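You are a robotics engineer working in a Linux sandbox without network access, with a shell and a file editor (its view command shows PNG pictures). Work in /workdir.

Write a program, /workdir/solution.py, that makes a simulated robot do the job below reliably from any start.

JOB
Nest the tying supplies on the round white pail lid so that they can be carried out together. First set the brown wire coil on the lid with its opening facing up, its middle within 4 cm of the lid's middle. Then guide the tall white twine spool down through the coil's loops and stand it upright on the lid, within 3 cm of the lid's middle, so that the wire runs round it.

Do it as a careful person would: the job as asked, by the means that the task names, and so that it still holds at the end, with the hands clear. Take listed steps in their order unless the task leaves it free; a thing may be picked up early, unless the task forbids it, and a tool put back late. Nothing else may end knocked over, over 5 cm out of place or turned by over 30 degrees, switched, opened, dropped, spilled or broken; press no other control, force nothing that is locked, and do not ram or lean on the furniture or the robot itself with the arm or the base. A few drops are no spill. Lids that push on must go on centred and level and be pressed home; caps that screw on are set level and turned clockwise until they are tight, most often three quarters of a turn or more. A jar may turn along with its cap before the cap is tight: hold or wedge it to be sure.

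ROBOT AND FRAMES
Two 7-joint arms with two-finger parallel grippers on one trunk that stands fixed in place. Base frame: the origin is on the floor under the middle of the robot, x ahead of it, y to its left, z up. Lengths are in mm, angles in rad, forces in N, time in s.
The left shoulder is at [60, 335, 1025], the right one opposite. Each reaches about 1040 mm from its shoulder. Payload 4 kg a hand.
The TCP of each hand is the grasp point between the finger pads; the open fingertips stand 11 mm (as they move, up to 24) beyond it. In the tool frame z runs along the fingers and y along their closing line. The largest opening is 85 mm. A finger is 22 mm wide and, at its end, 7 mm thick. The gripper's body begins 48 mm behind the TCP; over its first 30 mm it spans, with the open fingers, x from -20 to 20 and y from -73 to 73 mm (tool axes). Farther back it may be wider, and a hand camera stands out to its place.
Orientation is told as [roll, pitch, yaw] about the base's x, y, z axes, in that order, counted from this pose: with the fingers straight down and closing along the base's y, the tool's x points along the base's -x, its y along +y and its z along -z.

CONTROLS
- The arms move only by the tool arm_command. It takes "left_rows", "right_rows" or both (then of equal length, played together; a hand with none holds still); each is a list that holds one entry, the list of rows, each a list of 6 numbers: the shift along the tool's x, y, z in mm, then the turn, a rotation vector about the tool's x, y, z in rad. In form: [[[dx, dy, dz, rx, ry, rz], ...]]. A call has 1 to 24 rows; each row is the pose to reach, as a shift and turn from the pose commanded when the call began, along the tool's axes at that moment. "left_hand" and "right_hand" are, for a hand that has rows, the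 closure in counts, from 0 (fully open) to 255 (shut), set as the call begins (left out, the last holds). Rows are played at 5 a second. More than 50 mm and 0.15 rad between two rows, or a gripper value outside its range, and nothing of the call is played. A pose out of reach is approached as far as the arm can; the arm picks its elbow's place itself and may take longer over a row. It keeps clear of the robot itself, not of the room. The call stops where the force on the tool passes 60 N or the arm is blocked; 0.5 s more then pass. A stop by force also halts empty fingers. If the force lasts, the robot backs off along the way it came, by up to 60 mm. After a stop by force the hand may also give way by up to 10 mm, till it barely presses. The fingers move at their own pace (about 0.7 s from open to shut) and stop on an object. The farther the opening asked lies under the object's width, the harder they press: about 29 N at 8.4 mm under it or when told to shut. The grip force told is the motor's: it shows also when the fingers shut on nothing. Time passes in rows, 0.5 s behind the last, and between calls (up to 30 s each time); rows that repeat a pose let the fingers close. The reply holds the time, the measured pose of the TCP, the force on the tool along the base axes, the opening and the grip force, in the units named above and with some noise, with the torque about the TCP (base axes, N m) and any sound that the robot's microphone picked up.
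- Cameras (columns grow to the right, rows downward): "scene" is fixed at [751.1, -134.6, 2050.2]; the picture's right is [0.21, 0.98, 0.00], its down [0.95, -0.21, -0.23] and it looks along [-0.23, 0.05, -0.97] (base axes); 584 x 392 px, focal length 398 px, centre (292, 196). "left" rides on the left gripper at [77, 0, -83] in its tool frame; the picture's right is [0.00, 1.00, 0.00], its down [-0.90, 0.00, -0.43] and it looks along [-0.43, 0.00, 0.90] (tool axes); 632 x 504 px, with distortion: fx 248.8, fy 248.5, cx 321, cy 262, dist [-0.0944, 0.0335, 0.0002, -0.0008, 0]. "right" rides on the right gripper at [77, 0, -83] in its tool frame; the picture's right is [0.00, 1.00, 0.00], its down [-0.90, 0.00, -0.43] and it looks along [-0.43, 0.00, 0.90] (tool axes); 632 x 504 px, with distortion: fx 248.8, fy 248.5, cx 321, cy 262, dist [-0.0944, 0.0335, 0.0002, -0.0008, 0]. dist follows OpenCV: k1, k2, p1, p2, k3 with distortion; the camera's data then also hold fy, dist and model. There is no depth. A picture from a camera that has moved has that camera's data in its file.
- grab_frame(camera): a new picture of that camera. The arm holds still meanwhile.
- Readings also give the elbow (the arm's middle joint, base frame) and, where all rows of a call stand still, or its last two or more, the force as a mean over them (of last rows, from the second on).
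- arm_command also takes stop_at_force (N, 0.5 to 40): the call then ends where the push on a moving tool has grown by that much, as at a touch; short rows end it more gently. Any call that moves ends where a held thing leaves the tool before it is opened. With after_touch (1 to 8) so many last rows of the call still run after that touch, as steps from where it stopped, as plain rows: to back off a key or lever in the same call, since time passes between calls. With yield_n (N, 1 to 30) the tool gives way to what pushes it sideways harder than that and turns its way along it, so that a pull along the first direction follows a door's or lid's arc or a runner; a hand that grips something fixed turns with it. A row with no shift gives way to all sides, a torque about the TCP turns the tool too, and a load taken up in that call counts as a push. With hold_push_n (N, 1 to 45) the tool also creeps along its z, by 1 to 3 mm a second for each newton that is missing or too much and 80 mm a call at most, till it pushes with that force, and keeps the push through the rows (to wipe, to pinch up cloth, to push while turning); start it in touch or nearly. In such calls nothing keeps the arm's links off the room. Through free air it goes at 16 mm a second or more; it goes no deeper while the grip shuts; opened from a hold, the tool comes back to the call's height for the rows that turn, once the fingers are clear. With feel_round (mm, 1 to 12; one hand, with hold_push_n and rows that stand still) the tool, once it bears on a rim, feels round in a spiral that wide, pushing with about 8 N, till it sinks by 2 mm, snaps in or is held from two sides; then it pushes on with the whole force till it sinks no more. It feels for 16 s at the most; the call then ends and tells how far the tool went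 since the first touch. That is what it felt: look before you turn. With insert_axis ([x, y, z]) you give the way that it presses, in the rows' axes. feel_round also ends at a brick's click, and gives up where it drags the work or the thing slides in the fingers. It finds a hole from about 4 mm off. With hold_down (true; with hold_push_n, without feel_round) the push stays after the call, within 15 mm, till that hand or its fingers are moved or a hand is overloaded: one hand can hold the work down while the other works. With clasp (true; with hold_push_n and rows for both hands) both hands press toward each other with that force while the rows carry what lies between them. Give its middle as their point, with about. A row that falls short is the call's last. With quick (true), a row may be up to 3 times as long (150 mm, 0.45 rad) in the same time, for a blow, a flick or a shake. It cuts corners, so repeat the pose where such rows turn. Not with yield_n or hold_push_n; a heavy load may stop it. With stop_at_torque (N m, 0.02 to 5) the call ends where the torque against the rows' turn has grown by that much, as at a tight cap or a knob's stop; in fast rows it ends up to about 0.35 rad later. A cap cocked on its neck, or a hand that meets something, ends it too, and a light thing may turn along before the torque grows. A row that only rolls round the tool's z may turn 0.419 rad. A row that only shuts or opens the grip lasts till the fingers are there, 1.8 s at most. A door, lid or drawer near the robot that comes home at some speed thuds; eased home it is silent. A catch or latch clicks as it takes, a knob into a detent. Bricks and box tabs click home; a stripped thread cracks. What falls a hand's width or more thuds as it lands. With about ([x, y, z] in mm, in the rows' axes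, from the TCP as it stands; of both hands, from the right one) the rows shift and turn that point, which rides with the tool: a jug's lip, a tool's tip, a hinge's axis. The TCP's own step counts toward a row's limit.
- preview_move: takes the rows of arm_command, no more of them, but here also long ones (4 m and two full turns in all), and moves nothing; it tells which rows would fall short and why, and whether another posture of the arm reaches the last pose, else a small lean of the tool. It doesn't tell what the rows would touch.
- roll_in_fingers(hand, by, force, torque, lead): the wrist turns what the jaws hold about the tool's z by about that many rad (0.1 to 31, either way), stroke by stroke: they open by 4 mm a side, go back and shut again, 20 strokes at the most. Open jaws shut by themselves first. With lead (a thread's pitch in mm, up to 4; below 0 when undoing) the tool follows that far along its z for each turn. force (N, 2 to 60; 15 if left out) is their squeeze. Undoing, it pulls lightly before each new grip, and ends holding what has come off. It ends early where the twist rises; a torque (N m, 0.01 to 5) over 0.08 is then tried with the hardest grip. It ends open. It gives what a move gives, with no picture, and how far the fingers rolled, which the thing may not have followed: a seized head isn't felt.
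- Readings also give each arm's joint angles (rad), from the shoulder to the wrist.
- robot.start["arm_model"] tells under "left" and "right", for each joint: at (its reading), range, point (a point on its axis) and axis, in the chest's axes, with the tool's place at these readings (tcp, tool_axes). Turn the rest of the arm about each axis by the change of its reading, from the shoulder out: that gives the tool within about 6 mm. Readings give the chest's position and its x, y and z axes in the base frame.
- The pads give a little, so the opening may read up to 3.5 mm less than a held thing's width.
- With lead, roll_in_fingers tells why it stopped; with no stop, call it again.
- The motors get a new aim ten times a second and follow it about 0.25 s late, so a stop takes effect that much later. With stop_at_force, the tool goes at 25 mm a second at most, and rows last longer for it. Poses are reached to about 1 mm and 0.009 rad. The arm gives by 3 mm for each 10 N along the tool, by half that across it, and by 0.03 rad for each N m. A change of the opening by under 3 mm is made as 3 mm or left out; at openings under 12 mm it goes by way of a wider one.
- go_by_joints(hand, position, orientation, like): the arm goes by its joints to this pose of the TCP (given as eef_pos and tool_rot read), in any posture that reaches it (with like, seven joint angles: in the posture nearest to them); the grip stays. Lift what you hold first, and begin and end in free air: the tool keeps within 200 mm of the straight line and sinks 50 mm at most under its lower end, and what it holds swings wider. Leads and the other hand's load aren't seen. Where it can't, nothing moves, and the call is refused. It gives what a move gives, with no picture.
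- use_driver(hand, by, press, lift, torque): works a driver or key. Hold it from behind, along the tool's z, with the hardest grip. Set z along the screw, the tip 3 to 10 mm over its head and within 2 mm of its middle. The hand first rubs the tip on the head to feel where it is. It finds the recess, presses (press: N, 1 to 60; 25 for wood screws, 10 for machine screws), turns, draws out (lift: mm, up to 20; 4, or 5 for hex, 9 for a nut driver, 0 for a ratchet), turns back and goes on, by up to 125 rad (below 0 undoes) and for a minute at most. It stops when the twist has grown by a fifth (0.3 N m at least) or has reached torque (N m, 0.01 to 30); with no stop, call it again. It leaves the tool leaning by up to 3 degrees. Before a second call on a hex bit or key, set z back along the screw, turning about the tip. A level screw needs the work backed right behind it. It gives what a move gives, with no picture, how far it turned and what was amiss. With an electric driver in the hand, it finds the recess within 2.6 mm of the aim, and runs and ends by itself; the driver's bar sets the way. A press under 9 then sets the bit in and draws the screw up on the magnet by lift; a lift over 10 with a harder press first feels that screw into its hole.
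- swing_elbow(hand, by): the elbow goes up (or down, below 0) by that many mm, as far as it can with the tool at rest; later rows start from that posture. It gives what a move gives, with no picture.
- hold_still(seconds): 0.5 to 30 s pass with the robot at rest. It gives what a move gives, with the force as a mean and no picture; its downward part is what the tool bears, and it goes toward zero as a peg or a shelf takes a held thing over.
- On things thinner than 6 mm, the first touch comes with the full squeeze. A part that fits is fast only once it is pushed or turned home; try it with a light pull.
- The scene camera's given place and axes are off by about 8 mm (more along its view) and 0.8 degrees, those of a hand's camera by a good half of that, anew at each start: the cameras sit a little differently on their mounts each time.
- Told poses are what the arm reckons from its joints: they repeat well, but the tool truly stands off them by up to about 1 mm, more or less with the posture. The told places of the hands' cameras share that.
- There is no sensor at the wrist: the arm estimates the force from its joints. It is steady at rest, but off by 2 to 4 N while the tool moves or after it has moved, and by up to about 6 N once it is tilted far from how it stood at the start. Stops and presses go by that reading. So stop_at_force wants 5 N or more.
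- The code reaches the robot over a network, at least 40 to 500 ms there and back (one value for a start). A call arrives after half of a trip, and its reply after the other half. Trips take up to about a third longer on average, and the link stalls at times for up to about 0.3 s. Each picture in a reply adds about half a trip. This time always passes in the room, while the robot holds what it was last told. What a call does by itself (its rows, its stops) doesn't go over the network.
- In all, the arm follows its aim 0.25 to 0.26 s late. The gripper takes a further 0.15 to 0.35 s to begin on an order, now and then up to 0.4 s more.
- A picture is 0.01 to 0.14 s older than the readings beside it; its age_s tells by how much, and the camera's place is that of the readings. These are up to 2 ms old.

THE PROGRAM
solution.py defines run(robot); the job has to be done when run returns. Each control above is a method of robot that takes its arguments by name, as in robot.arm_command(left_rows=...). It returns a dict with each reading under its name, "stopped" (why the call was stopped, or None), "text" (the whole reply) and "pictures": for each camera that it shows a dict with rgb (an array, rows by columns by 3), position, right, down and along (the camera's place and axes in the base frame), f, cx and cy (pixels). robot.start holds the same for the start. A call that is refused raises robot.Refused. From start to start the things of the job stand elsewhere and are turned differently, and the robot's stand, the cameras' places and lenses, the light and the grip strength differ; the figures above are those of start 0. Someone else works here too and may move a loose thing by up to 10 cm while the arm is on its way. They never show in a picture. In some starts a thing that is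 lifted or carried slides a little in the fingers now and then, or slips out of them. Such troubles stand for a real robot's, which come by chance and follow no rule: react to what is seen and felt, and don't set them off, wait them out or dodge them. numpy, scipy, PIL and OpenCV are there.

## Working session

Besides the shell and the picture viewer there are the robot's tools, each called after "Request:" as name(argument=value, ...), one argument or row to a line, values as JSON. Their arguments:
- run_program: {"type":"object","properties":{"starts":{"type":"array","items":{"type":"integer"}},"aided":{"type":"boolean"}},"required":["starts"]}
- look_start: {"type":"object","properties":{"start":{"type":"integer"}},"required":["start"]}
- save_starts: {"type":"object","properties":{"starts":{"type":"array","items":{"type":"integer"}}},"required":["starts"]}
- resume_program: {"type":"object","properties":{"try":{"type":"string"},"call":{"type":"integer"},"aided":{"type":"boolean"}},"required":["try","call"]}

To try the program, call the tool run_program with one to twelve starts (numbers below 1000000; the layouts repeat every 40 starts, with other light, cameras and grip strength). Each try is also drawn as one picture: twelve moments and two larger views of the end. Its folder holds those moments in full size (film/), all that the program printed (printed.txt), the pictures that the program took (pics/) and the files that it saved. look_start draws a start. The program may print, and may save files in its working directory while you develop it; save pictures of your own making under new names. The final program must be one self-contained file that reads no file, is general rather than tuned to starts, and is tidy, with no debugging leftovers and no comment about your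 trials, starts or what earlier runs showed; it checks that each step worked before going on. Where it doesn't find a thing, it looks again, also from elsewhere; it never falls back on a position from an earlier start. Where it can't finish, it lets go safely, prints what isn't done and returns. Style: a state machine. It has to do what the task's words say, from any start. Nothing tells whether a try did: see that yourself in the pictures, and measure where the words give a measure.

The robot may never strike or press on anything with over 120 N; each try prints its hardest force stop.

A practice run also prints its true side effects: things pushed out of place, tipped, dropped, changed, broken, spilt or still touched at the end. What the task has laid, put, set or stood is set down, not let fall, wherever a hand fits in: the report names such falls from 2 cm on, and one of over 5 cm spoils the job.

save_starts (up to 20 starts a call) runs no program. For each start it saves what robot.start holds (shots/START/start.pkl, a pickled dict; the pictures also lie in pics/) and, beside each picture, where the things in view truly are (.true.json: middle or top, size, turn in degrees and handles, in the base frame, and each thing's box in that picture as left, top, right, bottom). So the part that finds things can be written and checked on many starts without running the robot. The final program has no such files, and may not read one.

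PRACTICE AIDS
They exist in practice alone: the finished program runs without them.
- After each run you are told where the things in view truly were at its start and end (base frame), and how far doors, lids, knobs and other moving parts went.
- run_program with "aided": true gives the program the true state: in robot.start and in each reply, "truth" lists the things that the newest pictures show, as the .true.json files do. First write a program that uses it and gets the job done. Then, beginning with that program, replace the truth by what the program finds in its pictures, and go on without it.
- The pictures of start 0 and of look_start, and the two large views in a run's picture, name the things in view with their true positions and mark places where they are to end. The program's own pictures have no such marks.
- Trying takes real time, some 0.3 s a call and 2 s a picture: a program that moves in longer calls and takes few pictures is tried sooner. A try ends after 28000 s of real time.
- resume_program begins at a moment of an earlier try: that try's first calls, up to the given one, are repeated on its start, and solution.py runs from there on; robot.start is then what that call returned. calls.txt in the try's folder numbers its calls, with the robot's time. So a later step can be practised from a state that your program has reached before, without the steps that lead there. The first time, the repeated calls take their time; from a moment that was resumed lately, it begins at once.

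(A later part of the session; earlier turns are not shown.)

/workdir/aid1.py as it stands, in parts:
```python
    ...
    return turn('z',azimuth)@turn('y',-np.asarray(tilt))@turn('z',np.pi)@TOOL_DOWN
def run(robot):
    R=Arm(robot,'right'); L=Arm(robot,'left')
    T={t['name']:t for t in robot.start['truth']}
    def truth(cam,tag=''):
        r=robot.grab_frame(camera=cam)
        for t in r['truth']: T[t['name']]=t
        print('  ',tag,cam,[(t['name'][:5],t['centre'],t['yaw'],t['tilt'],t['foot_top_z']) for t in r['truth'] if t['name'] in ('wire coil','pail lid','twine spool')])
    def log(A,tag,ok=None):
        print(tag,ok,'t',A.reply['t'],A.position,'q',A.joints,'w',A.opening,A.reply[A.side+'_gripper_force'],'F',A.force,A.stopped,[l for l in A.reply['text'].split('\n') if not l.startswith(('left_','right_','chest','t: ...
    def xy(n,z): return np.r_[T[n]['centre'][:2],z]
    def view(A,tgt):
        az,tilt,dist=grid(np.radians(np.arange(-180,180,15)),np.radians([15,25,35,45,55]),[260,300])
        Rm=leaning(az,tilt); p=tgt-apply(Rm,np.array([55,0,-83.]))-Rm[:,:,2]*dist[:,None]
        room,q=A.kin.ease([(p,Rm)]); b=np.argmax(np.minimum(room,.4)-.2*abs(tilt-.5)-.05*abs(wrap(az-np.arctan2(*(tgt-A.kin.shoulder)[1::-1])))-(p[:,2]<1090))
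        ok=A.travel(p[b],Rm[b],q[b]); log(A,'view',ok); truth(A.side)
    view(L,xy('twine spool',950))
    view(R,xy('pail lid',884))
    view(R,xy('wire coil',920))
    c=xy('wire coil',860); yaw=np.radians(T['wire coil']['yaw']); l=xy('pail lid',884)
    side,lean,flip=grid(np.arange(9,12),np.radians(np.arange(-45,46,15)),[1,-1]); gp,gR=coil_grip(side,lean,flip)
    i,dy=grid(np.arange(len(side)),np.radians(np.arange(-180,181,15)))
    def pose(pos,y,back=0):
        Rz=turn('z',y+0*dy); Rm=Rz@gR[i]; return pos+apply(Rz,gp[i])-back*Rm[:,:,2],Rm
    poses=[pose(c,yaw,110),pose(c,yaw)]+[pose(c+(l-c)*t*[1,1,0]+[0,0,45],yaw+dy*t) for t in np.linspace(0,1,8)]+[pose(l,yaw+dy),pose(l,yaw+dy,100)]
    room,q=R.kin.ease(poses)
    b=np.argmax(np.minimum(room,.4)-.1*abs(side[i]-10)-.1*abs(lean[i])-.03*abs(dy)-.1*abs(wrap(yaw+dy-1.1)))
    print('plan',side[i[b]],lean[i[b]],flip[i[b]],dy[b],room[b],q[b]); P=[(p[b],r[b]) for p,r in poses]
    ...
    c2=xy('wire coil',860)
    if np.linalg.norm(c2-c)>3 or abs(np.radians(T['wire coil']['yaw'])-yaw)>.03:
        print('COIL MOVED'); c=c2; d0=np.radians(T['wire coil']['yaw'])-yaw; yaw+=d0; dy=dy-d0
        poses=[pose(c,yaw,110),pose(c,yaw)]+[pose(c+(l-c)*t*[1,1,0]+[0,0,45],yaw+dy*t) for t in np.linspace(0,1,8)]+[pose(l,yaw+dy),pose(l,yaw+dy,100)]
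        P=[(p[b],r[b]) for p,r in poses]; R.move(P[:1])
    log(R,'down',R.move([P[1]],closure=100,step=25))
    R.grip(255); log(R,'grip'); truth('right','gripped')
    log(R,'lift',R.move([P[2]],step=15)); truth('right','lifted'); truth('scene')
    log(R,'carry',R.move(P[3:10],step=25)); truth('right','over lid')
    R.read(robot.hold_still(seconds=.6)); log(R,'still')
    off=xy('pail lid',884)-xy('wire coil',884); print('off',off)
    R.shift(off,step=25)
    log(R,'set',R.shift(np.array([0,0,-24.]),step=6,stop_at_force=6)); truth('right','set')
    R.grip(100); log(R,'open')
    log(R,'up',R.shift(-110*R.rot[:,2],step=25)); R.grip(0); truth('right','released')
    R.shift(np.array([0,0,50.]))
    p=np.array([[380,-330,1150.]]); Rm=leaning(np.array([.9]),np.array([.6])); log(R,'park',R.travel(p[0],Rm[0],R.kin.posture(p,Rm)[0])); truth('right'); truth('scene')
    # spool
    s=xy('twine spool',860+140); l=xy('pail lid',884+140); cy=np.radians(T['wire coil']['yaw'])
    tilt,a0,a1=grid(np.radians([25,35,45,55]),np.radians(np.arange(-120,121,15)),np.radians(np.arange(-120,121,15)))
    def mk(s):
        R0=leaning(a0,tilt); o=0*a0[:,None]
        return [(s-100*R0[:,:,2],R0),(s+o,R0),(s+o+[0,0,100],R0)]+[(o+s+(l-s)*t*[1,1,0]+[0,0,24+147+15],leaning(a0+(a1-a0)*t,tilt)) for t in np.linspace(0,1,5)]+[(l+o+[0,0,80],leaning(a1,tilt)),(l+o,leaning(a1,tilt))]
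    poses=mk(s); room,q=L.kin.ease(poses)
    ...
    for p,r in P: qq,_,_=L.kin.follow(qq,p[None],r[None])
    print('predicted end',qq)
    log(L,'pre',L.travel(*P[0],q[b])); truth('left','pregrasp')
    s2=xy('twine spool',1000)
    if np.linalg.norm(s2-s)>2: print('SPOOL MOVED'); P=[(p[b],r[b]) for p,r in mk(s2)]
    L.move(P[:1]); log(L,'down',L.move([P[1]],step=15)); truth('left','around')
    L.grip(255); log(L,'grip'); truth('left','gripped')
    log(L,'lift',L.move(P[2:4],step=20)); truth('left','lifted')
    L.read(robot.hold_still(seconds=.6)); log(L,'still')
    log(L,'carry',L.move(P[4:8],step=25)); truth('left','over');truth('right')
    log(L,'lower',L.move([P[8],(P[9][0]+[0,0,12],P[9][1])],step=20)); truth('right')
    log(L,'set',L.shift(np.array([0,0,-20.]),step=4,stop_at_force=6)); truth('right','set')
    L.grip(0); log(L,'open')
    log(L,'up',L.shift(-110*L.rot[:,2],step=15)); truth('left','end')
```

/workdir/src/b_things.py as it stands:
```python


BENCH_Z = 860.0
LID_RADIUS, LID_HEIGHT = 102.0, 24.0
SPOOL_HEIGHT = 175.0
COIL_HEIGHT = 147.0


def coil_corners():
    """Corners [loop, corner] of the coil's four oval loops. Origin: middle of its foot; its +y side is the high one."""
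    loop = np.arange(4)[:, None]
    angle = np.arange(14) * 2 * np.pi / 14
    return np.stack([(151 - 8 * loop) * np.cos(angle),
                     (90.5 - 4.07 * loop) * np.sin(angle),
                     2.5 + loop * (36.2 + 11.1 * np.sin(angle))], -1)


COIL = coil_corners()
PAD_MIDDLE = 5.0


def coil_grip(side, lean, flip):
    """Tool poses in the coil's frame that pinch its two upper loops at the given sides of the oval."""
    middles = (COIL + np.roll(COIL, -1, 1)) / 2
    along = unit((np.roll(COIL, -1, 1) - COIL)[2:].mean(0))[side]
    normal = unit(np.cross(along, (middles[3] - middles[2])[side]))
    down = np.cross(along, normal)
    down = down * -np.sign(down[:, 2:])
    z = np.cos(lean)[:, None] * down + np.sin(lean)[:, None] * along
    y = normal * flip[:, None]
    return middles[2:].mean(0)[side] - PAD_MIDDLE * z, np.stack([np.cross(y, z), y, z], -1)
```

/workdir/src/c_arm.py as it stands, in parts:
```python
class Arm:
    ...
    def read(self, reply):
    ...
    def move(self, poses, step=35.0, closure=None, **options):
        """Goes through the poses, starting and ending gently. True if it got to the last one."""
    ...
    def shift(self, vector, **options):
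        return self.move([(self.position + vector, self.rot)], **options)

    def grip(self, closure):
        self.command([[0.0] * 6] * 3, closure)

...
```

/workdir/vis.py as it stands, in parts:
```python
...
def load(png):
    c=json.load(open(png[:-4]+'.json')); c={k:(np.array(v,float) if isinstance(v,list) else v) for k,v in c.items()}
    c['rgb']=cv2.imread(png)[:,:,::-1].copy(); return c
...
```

Request:
resume_program(
  try="runs/005_start4",
  call=33,
  aided=true,
)

```text
start 4: the program ran to its end; ended at 94 s after 25 calls; force stops 0; side effects: twine ball is still touched; picture: runs/006_start4/film.png
truly, at the start (base frame, mm): wire coil middle [483.0, -446.0, 933.0], turned -143.0 degrees; pail lid middle [524.0, -3.0, 872.0], turned 57.0 degrees; twine spool middle [568.0, 405.0, 947.0], turned -119.0 degrees; glass stirring rod middle [673.0, 235.0, 864.0], turned 176.0 degrees; fuel beaker middle [731.0, 61.0, 908.0], turned -96.0 degrees
truly, at the end (base frame, mm): wire coil middle [524.0, -2.0, 957.0], turned 67.0 degrees; pail lid middle [524.0, -3.0, 872.0], turned 57.0 degrees; twine spool middle [569.0, 404.0, 1007.0], turned -121.0 degrees; tag roll middle [733.0, 382.0, 885.0], turned 174.0 degrees; glass stirring rod middle [673.0, 235.0, 864.0], turned 176.0 degrees; acidity meter switch middle [751.0, 559.0, 886.0], slid to -0.0 (shut 0.0, open 12.0); acidity meter middle [759.0, 629.0, 871.0], turned 174.0 degrees; catch beaker middle [839.0, 140.0, 908.0], turned -96.0 degrees; fuel beaker middle [731.0, 61.0, 908.0], turned -96.0 degrees; bench scale tare key middle [941.0, 441.0, 879.0], slid to -0.0 (shut 0.0, open 5.0); wash water beaker middle [881.0, 648.0, 908.0], turned -96.0 degrees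; magnetic stir bar middle [711.0, -229.0, 864.0], turned -106.0 degrees
truly, parts that move: acidity meter switch slides from 0 (shut) to 12 (open) mm: -0 at the start, -0 to -0 on the way, -0 at the end; stirrer hotplate stir switch turns from 0 (shut) to 70 (open) degrees: 0 at the start, 0 to 0 on the way, 0 at the end; stirrer hotplate heat dial turns from 0 (shut) to 140 (open) degrees: 0 at the start, 0 to 0 on the way, 0 at the end; label printer print key slides from 0 (shut) to 5 (open) mm: -0 at the start, -0 to -0 on the way, -0 at the end; bench scale tare key slides from 0 (shut) to 5 (open) mm: -0 at the start, -0 to -0 on the way, -0 at the end
   pre [([568.0, 405.0, 947.0], -119.0, 0, [860.0, 1035.0])] [567.8 404.7 999.7] 85.2 [-2.2  0.9  2.9] None 76.0
   grip [([568.0, 405.0, 948.0], -118.0, 0, [860.0, 1035.0])] [567.7 404.8 999.8] 79.5 [-2.3  0.9  2.3] None 79.8
   up [([568.0, 405.0, 959.0], -118.0, 0, [871.0, 1047.0])] [ 568.4  405.  1011.4] 79.5 [-1.4  2.1  0.4] None 80.8
   up [([568.0, 405.0, 971.0], -118.0, 0, [883.0, 1059.0])] [ 568.3  404.8 1023.3] 79.5 [-1.6  2.4 -1.7] None 81.8
   up [([569.0, 405.0, 983.0], -118.0, 0, [896.0, 1071.0])] [ 568.5  404.9 1035.6] 79.5 [-1.6  2.3  0.1] None 82.9
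   up [([569.0, 406.0, 948.0], -121.0, 0, [860.0, 1035.0])] [ 567.7  404.4 1047.8] 68.7 [-2.5  0.9  3.4] stopped in row 2 (left hand): the held thing left the tool; the commanded pose is now the measured one 84.4
   up [([568.0, 405.0, 959.0], -121.0, 0, [871.0, 1047.0])] [ 567.5  404.4 1060. ] 59.1 [-1.8  1.3  0.8] None 85.9
   up [([569.0, 405.0, 971.0], -121.0, 0, [883.0, 1059.0])] [ 567.7  404.3 1071.7] 59.1 [-1.5  0.  -0.8] None 87.0
   up [([569.0, 405.0, 983.0], -121.0, 0, [895.0, 1071.0])] [ 567.9  403.8 1084. ] 59.1 [-3.6  2.8  0.8] None 88.0
   up [([569.0, 405.0, 995.0], -121.0, 0, [907.0, 1083.0])] [ 568.2  404.2 1095.8] 59.1 [ 0.4  1.5 -1.7] None 89.0
   up [([569.0, 405.0, 1007.0], -121.0, 0, [919.0, 1095.0])] [ 568.3  404.3 1108. ] 59.1 [0.4 0.8 0.3] None 90.1
   still [([569.0, 404.0, 1007.0], -121.0, 0, [919.0, 1095.0])] [ 568.2  404.2 1107.8] 59.1 [0.3 0.9 0.2] None 93.7
```

```bash
cd /workdir; python3 - <<'E'
s=open('aid1.py').read()
s=s.replace("def run(robot):\n","def run(robot):\n    import builtins,json\n    F=open('log.txt','w'); TR=[]\n    def print(*a): builtins.print(*a,file=F,flush=True)\n")
s=s.replace("        for t in r['truth']: T[t['name']]=t\n","        for t in r['truth']: T[t['name']]=t\n        TR.append(dict(tag=tag,cam=cam,pic=r['pictures'][cam],truth=r['truth'],arms={A.side:(A.position,A.rot,A.opening) for A in (R,L)})); import pickle; pickle.dump(TR,open('tr.pkl','wb'))\n")
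a=s.index("    c=xy('wire coil',860); yaw"); b=s.index("    R.shift(np.array([0,0,50.]))")
body=s[a:b]
body=body.replace("    log(R,'carry',R.move(P[3:10],step=25)); truth('right','over lid')\n","    if R.opening>3 and not R.stopped: log(R,'carry',R.move(P[3:10],step=25)); truth('right','over lid')\n    if R.opening<3 or R.stopped:\n        print('COIL SLIP'); R.grip(60); R.shift(-110*R.rot[:,2]); R.grip(0); truth('right','after slip'); continue\n")
s=s[:a]+"    for attempt in range(3):\n"+''.join('    '+l+'\n' for l in body.splitlines())+"        break\n"+s[b:]
a=s.index("    # spool")
body=s[a:]
body=body.replace("    L.read(robot.hold_still(seconds=.6)); log(L,'still')\n    log(L,'carry',L.move(P[4:8],step=25)); truth('left','over');truth('right')\n","    if L.opening>70 and not L.stopped: log(L,'carry',L.move(P[4:8],step=25)); truth('left','over');truth('right')\n    if L.opening<70 or L.stopped:\n        print('SPOOL SLIP'); L.grip(0); L.shift(-60*L.rot[:,2]); truth('left','after slip'); truth('scene')\n        if T['twine spool']['tilt']>5: return\n        continue\n")
s=s[:a]+"    view(L,xy('pail lid',920))\n    for attempt in range(3):\n"+''.join('    '+l+'\n' for l in body.splitlines())+"        break\n"
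s=s.replace("-(p[:,2]<1090))","-(p[:,2]<1090))").replace("[260,300]","[280,340,400]").replace("-.2*abs(tilt-.5)","-.2*abs(tilt-.5)-dist/3000")
open('aid3.py','w').write(s)
E
cat src/a_kin.py src/b_things.py src/c_arm.py aid3.py > solution.py; python3 -m py_compile solution.py
```

```text
(no output)
```

Request:
run_program(
  starts=[0,1,2,3,5,6,7,8,12,13],
  aided=true,
)

```text
start 0: the program ran to its end; ended at 83 s after 49 calls; force stops 0; side effects: none; picture: runs/007_start0/film.png
truly, at the start (base frame, mm): wire coil middle [759.0, -362.0, 933.0], turned 66.0 degrees; pail lid middle [649.0, 17.0, 872.0], turned -75.0 degrees; twine spool middle [545.0, 413.0, 947.0], turned -122.0 degrees
truly, at the end (base frame, mm): wire coil middle [649.0, 16.0, 957.0], turned 66.0 degrees; pail lid middle [649.0, 17.0, 872.0], turned -75.0 degrees; twine spool middle [648.0, 19.0, 971.0], turned -136.0 degrees; lye beaker middle [887.0, -38.0, 895.0], turned -85.0 degrees; fuel beaker middle [878.0, 162.0, 908.0], turned -85.0 degrees; magnetic stir bar middle [915.0, -126.0, 864.0], turned -95.0 degrees
truly, parts that move: tube spinner switch turns from 0 (shut) to 70 (open) degrees: 0 at the start, 0 to 0 on the way, 0 at the end; stirrer hotplate stir switch turns from 0 (shut) to 70 (open) degrees: 0 at the start, 0 to 0 on the way, 0 at the end; stirrer hotplate heat dial turns from 0 (shut) to 140 (open) degrees: 0 at the start, 0 to 0 on the way, 0 at the end; acidity meter switch slides from 0 (shut) to 12 (open) mm: -0 at the start, -0 to -0 on the way, -0 at the end

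start 1: the program ran to its end; ended at 92 s after 50 calls; force stops 0; side effects: none; picture: runs/007_start1/film.png
truly, at the start (base frame, mm): wire coil middle [631.0, -417.0, 933.0], turned -32.0 degrees; pail lid middle [600.0, 112.0, 872.0], turned 91.0 degrees; twine spool middle [658.0, 391.0, 947.0], turned 105.0 degrees
truly, at the end (base frame, mm): wire coil middle [600.0, 112.0, 957.0], turned 58.0 degrees; pail lid middle [600.0, 112.0, 872.0], turned 91.0 degrees; twine spool middle [601.0, 111.0, 971.0], turned 105.0 degrees; lye beaker middle [842.0, -32.0, 895.0], turned -90.0 degrees; fuel beaker middle [852.0, 168.0, 908.0], turned -90.0 degrees; glass stirring rod middle [777.0, 336.0, 864.0], turned -178.0 degrees; magnetic stir bar middle [862.0, -122.0, 864.0], turned -100.0 degrees; oil beaker middle [942.0, 58.0, 908.0], turned -90.0 degrees
truly, parts that move: stirrer hotplate stir switch turns from 0 (shut) to 70 (open) degrees: 0 at the start, 0 to 0 on the way, 0 at the end; stirrer hotplate heat dial turns from 0 (shut) to 140 (open) degrees: 0 at the start, 0 to 0 on the way, 0 at the end; flow cup cock turns from 0 (shut) to 90 (open) degrees: -0 at the start, -0 to -0 on the way, -0 at the end; acidity meter switch slides from 0 (shut) to 12 (open) mm: -0 at the start, -0 to -0 on the way, -0 at the end; label printer print key slides from 0 (shut) to 5 (open) mm: -0 at the start, -0 to -0 on the way, -0 at the end; bench scale tare key slides from 0 (shut) to 5 (open) mm: -0 at the start, -0 to -0 on the way, -0 at the end

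start 2: the program ran to its end; ended at 103 s after 50 calls; force stops 0; side effects: none; picture: runs/007_start2/film.png
truly, at the start (base frame, mm): wire coil middle [694.0, -447.0, 933.0], turned -114.0 degrees; pail lid middle [560.0, 5.0, 872.0], turned 58.0 degrees; twine spool middle [462.0, 472.0, 947.0], turned 13.0 degrees
truly, at the end (base frame, mm): wire coil middle [561.0, 5.0, 957.0], turned 126.0 degrees; pail lid middle [561.0, 5.0, 872.0], turned 58.0 degrees; twine spool middle [561.0, 6.0, 971.0], turned -44.0 degrees; fuel beaker middle [788.0, 174.0, 908.0], turned -83.0 degrees; lye beaker middle [800.0, -26.0, 895.0], turned -83.0 degrees; glass stirring rod middle [694.0, 332.0, 864.0], turned -171.0 degrees; oil beaker middle [890.0, 75.0, 908.0], turned -83.0 degrees; magnetic stir bar middle [831.0, -113.0, 864.0], turned -93.0 degrees; catch beaker middle [877.0, 274.0, 908.0], turned -83.0 degrees; methanol beaker middle [901.0, -115.0, 908.0], turned -83.0 degrees
truly, parts that move: stirrer hotplate stir switch turns from 0 (shut) to 70 (open) degrees: 0 at the start, 0 to 0 on the way, 0 at the end; flow cup cock turns from 0 (shut) to 90 (open) degrees: -0 at the start, -0 to -0 on the way, -0 at the end; acidity meter switch slides from 0 (shut) to 12 (open) mm: -0 at the start, -0 to -0 on the way, -0 at the end

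start 3: the program ran to its end; ended at 87 s after 50 calls; force stops 0; side effects: none; picture: runs/007_start3/film.png
truly, at the start (base frame, mm): wire coil middle [738.0, -463.0, 933.0], turned -55.0 degrees; pail lid middle [711.0, 45.0, 872.0], turned -159.0 degrees; twine spool middle [636.0, 476.0, 947.0], turned -113.0 degrees
truly, at the end (base frame, mm): wire coil middle [711.0, 44.0, 957.0], turned 65.0 degrees; pail lid middle [711.0, 45.0, 872.0], turned -159.0 degrees; twine spool middle [711.0, 44.0, 971.0], turned -129.0 degrees; fuel beaker middle [903.0, 144.0, 908.0], turned -88.0 degrees; glass stirring rod middle [820.0, 308.0, 864.0], turned -176.0 degrees; lye beaker middle [901.0, -56.0, 895.0], turned -88.0 degrees; oil beaker middle [997.0, 38.0, 908.0], turned -88.0 degrees; catch beaker middle [999.0, 239.0, 908.0], turned -88.0 degrees; magnetic stir bar middle [925.0, -145.0, 864.0], turned -98.0 degrees
truly, parts that move: stirrer hotplate heat dial turns from 0 (shut) to 140 (open) degrees: 0 at the start, 0 to 0 on the way, 0 at the end; stirrer hotplate stir switch turns from 0 (shut) to 70 (open) degrees: 0 at the start, 0 to 0 on the way, 0 at the end; flow cup cock turns from 0 (shut) to 90 (open) degrees: -0 at the start, -0 to -0 on the way, -0 at the end; acidity meter switch slides from 0 (shut) to 12 (open) mm: -0 at the start, -0 to -0 on the way, -0 at the end; bench scale tare key slides from 0 (shut) to 5 (open) mm: -0 at the start, -0 to -0 on the way, -0 at the end

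start 5: the program ran to its end; ended at 92 s after 49 calls; force stops 0; side effects: none; picture: runs/007_start5/film.png
truly, at the start (base frame, mm): wire coil middle [466.0, -408.0, 933.0], turned 125.0 degrees; pail lid middle [410.0, -24.0, 872.0], turned -166.0 degrees; twine spool middle [432.0, 308.0, 947.0], turned 10.0 degrees; lye beaker middle [638.0, -133.0, 895.0], turned -90.0 degrees; magnetic stir bar middle [657.0, -223.0, 864.0], turned -100.0 degrees; methanol beaker middle [727.0, -234.0, 908.0], turned -90.0 degrees; glass stirring rod middle [574.0, 234.0, 864.0], turned -178.0 degrees; fuel beaker middle [648.0, 67.0, 908.0], turned -90.0 degrees; oil beaker middle [738.0, -44.0, 908.0], turned -90.0 degrees
truly, at the end (base frame, mm): wire coil middle [410.0, -24.0, 957.0], turned 65.0 degrees; pail lid middle [410.0, -24.0, 872.0], turned -166.0 degrees; twine spool middle [409.0, -23.0, 971.0], turned -35.0 degrees; fuel beaker middle [648.0, 67.0, 908.0], turned -90.0 degrees; glass stirring rod middle [574.0, 234.0, 864.0], turned -178.0 degrees; lye beaker middle [638.0, -133.0, 895.0], turned -90.0 degrees; oil beaker middle [738.0, -44.0, 908.0], turned -90.0 degrees; catch beaker middle [749.0, 156.0, 908.0], turned -90.0 degrees; magnetic stir bar middle [657.0, -223.0, 864.0], turned -100.0 degrees; methanol beaker middle [727.0, -234.0, 908.0], turned -90.0 degrees; titration beaker middle [727.0, -444.0, 898.0], turned -90.0 degrees; flow cup cock middle [880.0, 50.0, 1028.0], turned to -0.0 degrees (shut 0.0, open 90.0)
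truly, parts that move: acidity meter switch slides from 0 (shut) to 12 (open) mm: -0 at the start, -0 to -0 on the way, -0 at the end; stirrer hotplate heat dial turns from 0 (shut) to 140 (open) degrees: 0 at the start, 0 to 0 on the way, 0 at the end; stirrer hotplate stir switch turns from 0 (shut) to 70 (open) degrees: 0 at the start, 0 to 0 on the way, 0 at the end; burette stopcock turns from 0 (shut) to 90 (open) degrees: -0 at the start, -0 to -0 on the way, -0 at the end; flow cup cock turns from 0 (shut) to 90 (open) degrees: -0 at the start, -0 to -0 on the way, -0 at the end; label printer print key slides from 0 (shut) to 5 (open) mm: -0 at the start, -0 to -0 on the way, -0 at the end; bench scale tare key slides from 0 (shut) to 5 (open) mm: -0 at the start, -0 to -0 on the way, -0 at the end

start 6: the program ran to its end; ended at 99 s after 50 calls; force stops 0; side effects: none; picture: runs/007_start6/film.png
truly, at the start (base frame, mm): wire coil middle [418.0, -441.0, 933.0], turned -144.0 degrees; pail lid middle [426.0, 35.0, 872.0], turned -105.0 degrees; twine spool middle [423.0, 510.0, 947.0], turned -110.0 degrees; glass stirring rod middle [610.0, 268.0, 864.0], turned 178.0 degrees; fuel beaker middle [672.0, 95.0, 908.0], turned -94.0 degrees; lye beaker middle [648.0, -103.0, 895.0], turned -94.0 degrees; tag roll middle [666.0, 417.0, 885.0], turned 176.0 degrees; magnetic stir bar middle [661.0, -195.0, 864.0], turned -104.0 degrees
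truly, at the end (base frame, mm): wire coil middle [426.0, 35.0, 957.0], turned 66.0 degrees; pail lid middle [426.0, 35.0, 872.0], turned -105.0 degrees; twine spool middle [424.0, 36.0, 971.0], turned 174.0 degrees; fuel beaker middle [672.0, 95.0, 908.0], turned -94.0 degrees; glass stirring rod middle [610.0, 268.0, 864.0], turned 178.0 degrees; lye beaker middle [648.0, -103.0, 895.0], turned -94.0 degrees; oil beaker middle [754.0, -21.0, 908.0], turned -94.0 degrees; catch beaker middle [779.0, 178.0, 908.0], turned -94.0 degrees; magnetic stir bar middle [661.0, -195.0, 864.0], turned -104.0 degrees; titration beaker middle [715.0, -419.0, 898.0], turned -94.0 degrees; methanol beaker middle [730.0, -210.0, 908.0], turned -94.0 degrees; sealed oil tube middle [684.0, -567.0, 919.0], turned 176.0 degrees
truly, parts that move: acidity meter switch slides from 0 (shut) to 12 (open) mm: -0 at the start, -0 to -0 on the way, -0 at the end; stirrer hotplate stir switch turns from 0 (shut) to 70 (open) degrees: 0 at the start, 0 to 0 on the way, 0 at the end; flow cup cock turns from 0 (shut) to 90 (open) degrees: -0 at the start, -0 to -0 on the way, -0 at the end; stirrer hotplate heat dial turns from 0 (shut) to 140 (open) degrees: 0 at the start, 0 to 0 on the way, 0 at the end

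start 7: the program ran to its end; ended at 92 s after 49 calls; force stops 0; side effects: none; picture: runs/007_start7/film.png
truly, at the start (base frame, mm): wire coil middle [460.0, -533.0, 933.0], turned 23.0 degrees; pail lid middle [403.0, -38.0, 872.0], turned 163.0 degrees; twine spool middle [375.0, 289.0, 947.0], turned 98.0 degrees; glass stirring rod middle [582.0, 199.0, 864.0], turned 180.0 degrees; fuel beaker middle [649.0, 29.0, 908.0], turned -92.0 degrees; catch beaker middle [753.0, 114.0, 908.0], turned -92.0 degrees; lye beaker middle [631.0, -170.0, 895.0], turned -92.0 degrees; tag roll middle [633.0, 350.0, 885.0], turned 178.0 degrees; oil beaker middle [734.0, -85.0, 908.0], turned -92.0 degrees; magnetic stir bar middle [647.0, -261.0, 864.0], turned -102.0 degrees; methanol beaker middle [716.0, -274.0, 908.0], turned -92.0 degrees; flow cup cock middle [880.0, 3.0, 1028.0], turned to -0.0 degrees (shut 0.0, open 90.0)
truly, at the end (base frame, mm): wire coil middle [404.0, -37.0, 957.0], turned 68.0 degrees; pail lid middle [403.0, -38.0, 872.0], turned 163.0 degrees; twine spool middle [403.0, -37.0, 971.0], turned 53.0 degrees; fuel beaker middle [649.0, 29.0, 908.0], turned -92.0 degrees; glass stirring rod middle [582.0, 199.0, 864.0], turned 180.0 degrees; lye beaker middle [631.0, -170.0, 895.0], turned -92.0 degrees; oil beaker middle [734.0, -85.0, 908.0], turned -92.0 degrees; catch beaker middle [753.0, 114.0, 908.0], turned -92.0 degrees; magnetic stir bar middle [647.0, -261.0, 864.0], turned -102.0 degrees; methanol beaker middle [716.0, -274.0, 908.0], turned -92.0 degrees; titration beaker middle [707.0, -484.0, 898.0], turned -92.0 degrees
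truly, parts that move: flow cup cock turns from 0 (shut) to 90 (open) degrees: -0 at the start, -0 to -0 on the way, -0 at the end; acidity meter switch slides from 0 (shut) to 12 (open) mm: -0 at the start, -0 to -0 on the way, -0 at the end; tube spinner switch turns from 0 (shut) to 70 (open) degrees: 0 at the start, 0 to 0 on the way, 0 at the end; stirrer hotplate stir switch turns from 0 (shut) to 70 (open) degrees: 0 at the start, 0 to 0 on the way, 0 at the end; stirrer hotplate heat dial turns from 0 (shut) to 140 (open) degrees: 0 at the start, 0 to 0 on the way, 0 at the end

start 8: the program ran to its end; ended at 84 s after 49 calls; force stops 0; side effects: none; picture: runs/007_start8/film.png
truly, at the start (base frame, mm): wire coil middle [480.0, -267.0, 933.0], turned 70.0 degrees; pail lid middle [427.0, 227.0, 872.0], turned -84.0 degrees; twine spool middle [662.0, 405.0, 947.0], turned 48.0 degrees; glass stirring rod middle [570.0, 366.0, 864.0], turned -172.0 degrees; lye beaker middle [672.0, 7.0, 895.0], turned -84.0 degrees; fuel beaker middle [661.0, 207.0, 908.0], turned -84.0 degrees
truly, at the end (base frame, mm): wire coil middle [428.0, 227.0, 956.0], turned 70.0 degrees; pail lid middle [427.0, 227.0, 872.0], turned -84.0 degrees; twine spool middle [427.0, 226.0, 971.0], turned 48.0 degrees; fuel beaker middle [661.0, 207.0, 908.0], turned -84.0 degrees; glass stirring rod middle [570.0, 366.0, 864.0], turned -172.0 degrees; lye beaker middle [672.0, 7.0, 895.0], turned -84.0 degrees; oil beaker middle [762.0, 107.0, 908.0], turned -84.0 degrees
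truly, parts that move: label printer print key slides from 0 (shut) to 5 (open) mm: -0 at the start, -0 to -0 on the way, -0 at the end; acidity meter switch slides from 0 (shut) to 12 (open) mm: -0 at the start, -0 to -0 on the way, -0 at the end; flow cup cock turns from 0 (shut) to 90 (open) degrees: -0 at the start, -0 to -0 on the way, -0 at the end; label printer lid turns from 0 (shut) to 95 (open) degrees: -0 at the start, -0 to -0 on the way, -0 at the end; bench scale tare key slides from 0 (shut) to 5 (open) mm: -0 at the start, -0 to -0 on the way, -0 at the end; stirrer hotplate heat dial turns from 0 (shut) to 140 (open) degrees: 0 at the start, 0 to 0 on the way, 0 at the end; stirrer hotplate stir switch turns from 0 (shut) to 70 (open) degrees: 0 at the start, 0 to 0 on the way, 0 at the end

start 12: the program ran to its end; ended at 99 s after 50 calls; force stops 0; side effects: none; picture: runs/007_start12/film.png
truly, at the start (base frame, mm): wire coil middle [505.0, -466.0, 933.0], turned -177.0 degrees; pail lid middle [472.0, 193.0, 872.0], turned 56.0 degrees; twine spool middle [470.0, 405.0, 947.0], turned -97.0 degrees; lye beaker middle [702.0, -158.0, 895.0], turned -91.0 degrees; magnetic stir bar middle [721.0, -248.0, 864.0], turned -101.0 degrees; fuel beaker middle [715.0, 42.0, 908.0], turned -91.0 degrees; methanol beaker middle [791.0, -259.0, 908.0], turned -91.0 degrees; oil beaker middle [804.0, -69.0, 908.0], turned -91.0 degrees
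truly, at the end (base frame, mm): wire coil middle [473.0, 194.0, 956.0], turned 63.0 degrees; pail lid middle [472.0, 193.0, 872.0], turned 56.0 degrees; twine spool middle [475.0, 192.0, 971.0], turned -98.0 degrees; glass stirring rod middle [643.0, 211.0, 864.0], turned -179.0 degrees; fuel beaker middle [715.0, 42.0, 908.0], turned -91.0 degrees; tag roll middle [690.0, 363.0, 885.0], turned 179.0 degrees; catch beaker middle [817.0, 131.0, 908.0], turned -91.0 degrees; lye beaker middle [702.0, -158.0, 895.0], turned -91.0 degrees
truly, parts that move: stirrer hotplate heat dial turns from 0 (shut) to 140 (open) degrees: 0 at the start, 0 to 0 on the way, 0 at the end; burette stopcock turns from 0 (shut) to 90 (open) degrees: -0 at the start, -0 to -0 on the way, -0 at the end; stirrer hotplate stir switch turns from 0 (shut) to 70 (open) degrees: 0 at the start, 0 to 0 on the way, 0 at the end; flow cup cock turns from 0 (shut) to 90 (open) degrees: -0 at the start, -0 to -0 on the way, -0 at the end; label printer print key slides from 0 (shut) to 5 (open) mm: -0 at the start, -0 to -0 on the way, -0 at the end; acidity meter switch slides from 0 (shut) to 12 (open) mm: -0 at the start, -0 to -0 on the way, -0 at the end; bench scale tare key slides from 0 (shut) to 5 (open) mm: -0 at the start, -0 to -0 on the way, -0 at the end

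start 13: the program ran to its end; ended at 101 s after 63 calls; force stops 0; side effects: none; picture: runs/007_start13/film.png
truly, at the start (base frame, mm): wire coil middle [419.0, -110.0, 933.0], turned -86.0 degrees; pail lid middle [434.0, 196.0, 872.0], turned -95.0 degrees; twine spool middle [456.0, 463.0, 947.0], turned 76.0 degrees; tag roll middle [599.0, 516.0, 885.0], turned -173.0 degrees; glass stirring rod middle [573.0, 359.0, 864.0], turned -171.0 degrees; acidity meter switch middle [578.0, 692.0, 886.0], slid to -0.0 (shut 0.0, open 12.0); lye beaker middle [681.0, 2.0, 895.0], turned -83.0 degrees; acidity meter middle [570.0, 762.0, 871.0], turned -173.0 degrees; fuel beaker middle [667.0, 202.0, 908.0], turned -83.0 degrees; magnetic stir bar middle [711.0, -85.0, 864.0], turned -93.0 degrees; oil beaker middle [769.0, 103.0, 908.0], turned -83.0 degrees
truly, at the end (base frame, mm): wire coil middle [433.0, 195.0, 956.0], turned 64.0 degrees; pail lid middle [434.0, 196.0, 872.0], turned -95.0 degrees; twine spool middle [435.0, 196.0, 971.0], turned 61.0 degrees; fuel beaker middle [667.0, 202.0, 908.0], turned -83.0 degrees; glass stirring rod middle [573.0, 359.0, 864.0], turned -171.0 degrees; lye beaker middle [681.0, 2.0, 895.0], turned -83.0 degrees; oil beaker middle [769.0, 103.0, 908.0], turned -83.0 degrees; catch beaker middle [756.0, 303.0, 908.0], turned -83.0 degrees
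truly, parts that move: acidity meter switch slides from 0 (shut) to 12 (open) mm: -0 at the start, -0 to -0 on the way, -0 at the end; stirrer hotplate stir switch turns from 0 (shut) to 70 (open) degrees: 0 at the start, 0 to 0 on the way, 0 at the end; flow cup cock turns from 0 (shut) to 90 (open) degrees: -0 at the start, -0 to -0 on the way, -0 at the end; stirrer hotplate heat dial turns from 0 (shut) to 140 (open) degrees: 0 at the start, 0 to 0 on the way, 0 at the end; label printer print key slides from 0 (shut) to 5 (open) mm: -0 at the start, -0 to -0 on the way, -0 at the end; bench scale tare key slides from 0 (shut) to 5 (open) mm: -0 at the start, -0 to -0 on the way, -0 at the end
```

```bash
cd /workdir
ls runs/007_start0; grep -l "" runs/007_*/log.txt | while read f; do echo $f $(grep -E "SLIP|MOVED|False" $f | cut -c1-90); done
python3 - <<'E'
import pickle,glob,numpy as np
np.set_printoptions(suppress=True,precision=1,linewidth=170)
for f in sorted(glob.glob('/workdir/runs/007_*/tr.pkl')):
    TR=pickle.load(open(f,'rb')); out=[]
    for r in TR:
        T={t['name']:t for t in r['truth']}
        n={'right':'wire coil','left':'twine spool'}.get(r['cam'])
        if r['tag'] in('gripped','lifted','over lid','over') and n in T:
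            p,R,o=r['arms'][r['cam']]; out.append(f"{r['tag'][0]}{(R.T@(T[n]['centre']-p)).round().astype(int).tolist()}t{T[n]['tilt']}".replace(' ',''))
    print(f.split('/')[-2][4:],*out)
E
```

```text
calls.txt
film
film.png
log.txt
pics
printed.txt
solution.py
tr.pkl
runs/007_start0/log.txt set False t 77.9 [ 649.2 18.5 1024.7] q [ 0.85 0.73 0.07 1.14 0.79 1.17 -1.61] w 79
runs/007_start1/log.txt set False t 43.0 [666.1 67.4 955.4] q [ 0.46 0.91 -0.37 0.82 0.36 1.17 0.29] w 4.8 2 set False t 86.6 [ 600.3 111.2 1024.6] q [ 0.88 0.63 0.2 1.35 0.72 1.22 -1.78] w 79
runs/007_start12/log.txt set False t 45.8 [540.5 156.1 955.1] q [ 1.03 0.78 0.47 1.08 -0.33 1.05 -2.63] w 4.8 3 set False t 94.4 [ 473.6 193.6 1024.3] q [ 0.66 0.28 -0.09 1.8 0.71 1.15 -1.87] w 79
runs/007_start13/log.txt set False t 48.0 [501.3 161.3 960.3] q [ 0.61 0.77 -0.56 1.15 0.56 1.07 -0.05] w 4.8 3 lift False t 75.6 [ 455.9 463.2 1071.2] q [ 0.24 0.04 0.19 1.93 0.65 0.98 -1.42] w 6 SPOOL SLIP set False t 97.1 [ 434.4 196.4 1023.5] q [ 0.61 0.23 -0.23 1.88 0.72 1.19 -1.96] w 80
runs/007_start2/log.txt set False t 97.6 [ 561.3 6.3 1024.5] q [-0.1 0.78 -0.62 1.19 -0.39 1.22 1.61] w 79
runs/007_start3/log.txt set False t 43.1 [779.9 10. 954.5] q [ 0.13 1.04 -0.69 0.74 0.4 0.99 0.66] w 4.8 2 set False t 82.7 [ 711.1 44.5 1024.1] q [-0.05 0.7 -0.41 1.26 -0.47 0.72 1.13] w 79
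runs/007_start5/log.txt set False t 44.1 [479.1 -57.7 955.2] q [0.73 0.48 0.12 1.54 0.09 1.06 0.46] w 4.8 18.1 F [ set False t 87.4 [ 409.8 -23.4 1023.9] q [ 0.07 0.55 -0.57 1.47 -0.35 1.19 1.66] w 79
runs/007_start6/log.txt set False t 95.2 [ 425.1 36.1 1025.4] q [-0.14 0.56 -0.71 1.49 -0.27 1.24 1.7 ] w 79
runs/007_start7/log.txt set False t 86.2 [ 402.7 -37.5 1024.2] q [ 0.07 0.56 -0.63 1.48 -0.32 1.16 1.61] w 79
runs/007_start8/log.txt set False t 39.6 [500.8 200. 955.2] q [ 0.88 0.78 -0.05 1.03 0.1 1.04 0.29] w 4.8 2 set False t 79.0 [ 427.1 225.9 1024.5] q [ 0.84 0.21 -0.05 2.02 0.87 1.19 -2.13] w 79
start0 g[40,-80,3]t0 l[39,-81,4]t1 o[40,-81,5]t1 g[-37,0,37]t0 l[-37,0,38]t1 o[-38,0,38]t0
start1 g[6,-77,-13]t0 l[5,-76,-11]t1 o[6,-77,-11]t1 g[-37,0,37]t0 l[-37,0,38]t0 o[-37,0,38]t0
start12 g[-5,76,-13]t0 l[-4,77,-12]t1 o[-6,76,-12]t1 g[-30,0,42]t0 l[-31,1,43]t1 o[-31,0,43]t1
start13 g[5,-76,-13]t0 l[5,-76,-11]t1 o[4,-75,-7]t1 g[-30,0,43]t0 l[-71,-1,101]t0 g[-30,0,42]t0 l[-30,0,43]t0 o[-30,0,42]t0
start2 g[9,75,-10]t0 l[9,76,-10]t1 o[11,76,-9]t1 g[-37,0,37]t0 l[-37,0,38]t1 o[-38,0,37]t0
start3 g[9,-76,-12]t0 l[8,-76,-10]t1 o[8,-76,-10]t1 g[-37,0,37]t0 l[-37,-1,37]t0 o[-36,0,37]t0
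start5 g[1,-76,-14]t0 l[0,-75,-12]t1 o[2,-76,-13]t1 g[-29,0,43]t0 l[-30,0,43]t1 o[-29,1,43]t1
start6 g[1,75,-14]t0 l[1,76,-14]t1 o[2,76,-14]t0 g[-30,0,44]t1 l[-30,0,44]t1 o[-30,0,45]t1
start7 g[0,-75,-13]t0 l[-1,-76,-13]t1 o[-1,-75,-14]t0 g[-30,0,43]t0 l[-31,0,43]t0 o[-30,0,43]t0
start8 g[4,-76,-13]t0 l[4,-76,-11]t1 o[4,-77,-12]t1 g[-37,-1,37]t0 l[-38,0,38]t0 o[-37,-1,37]t0
```

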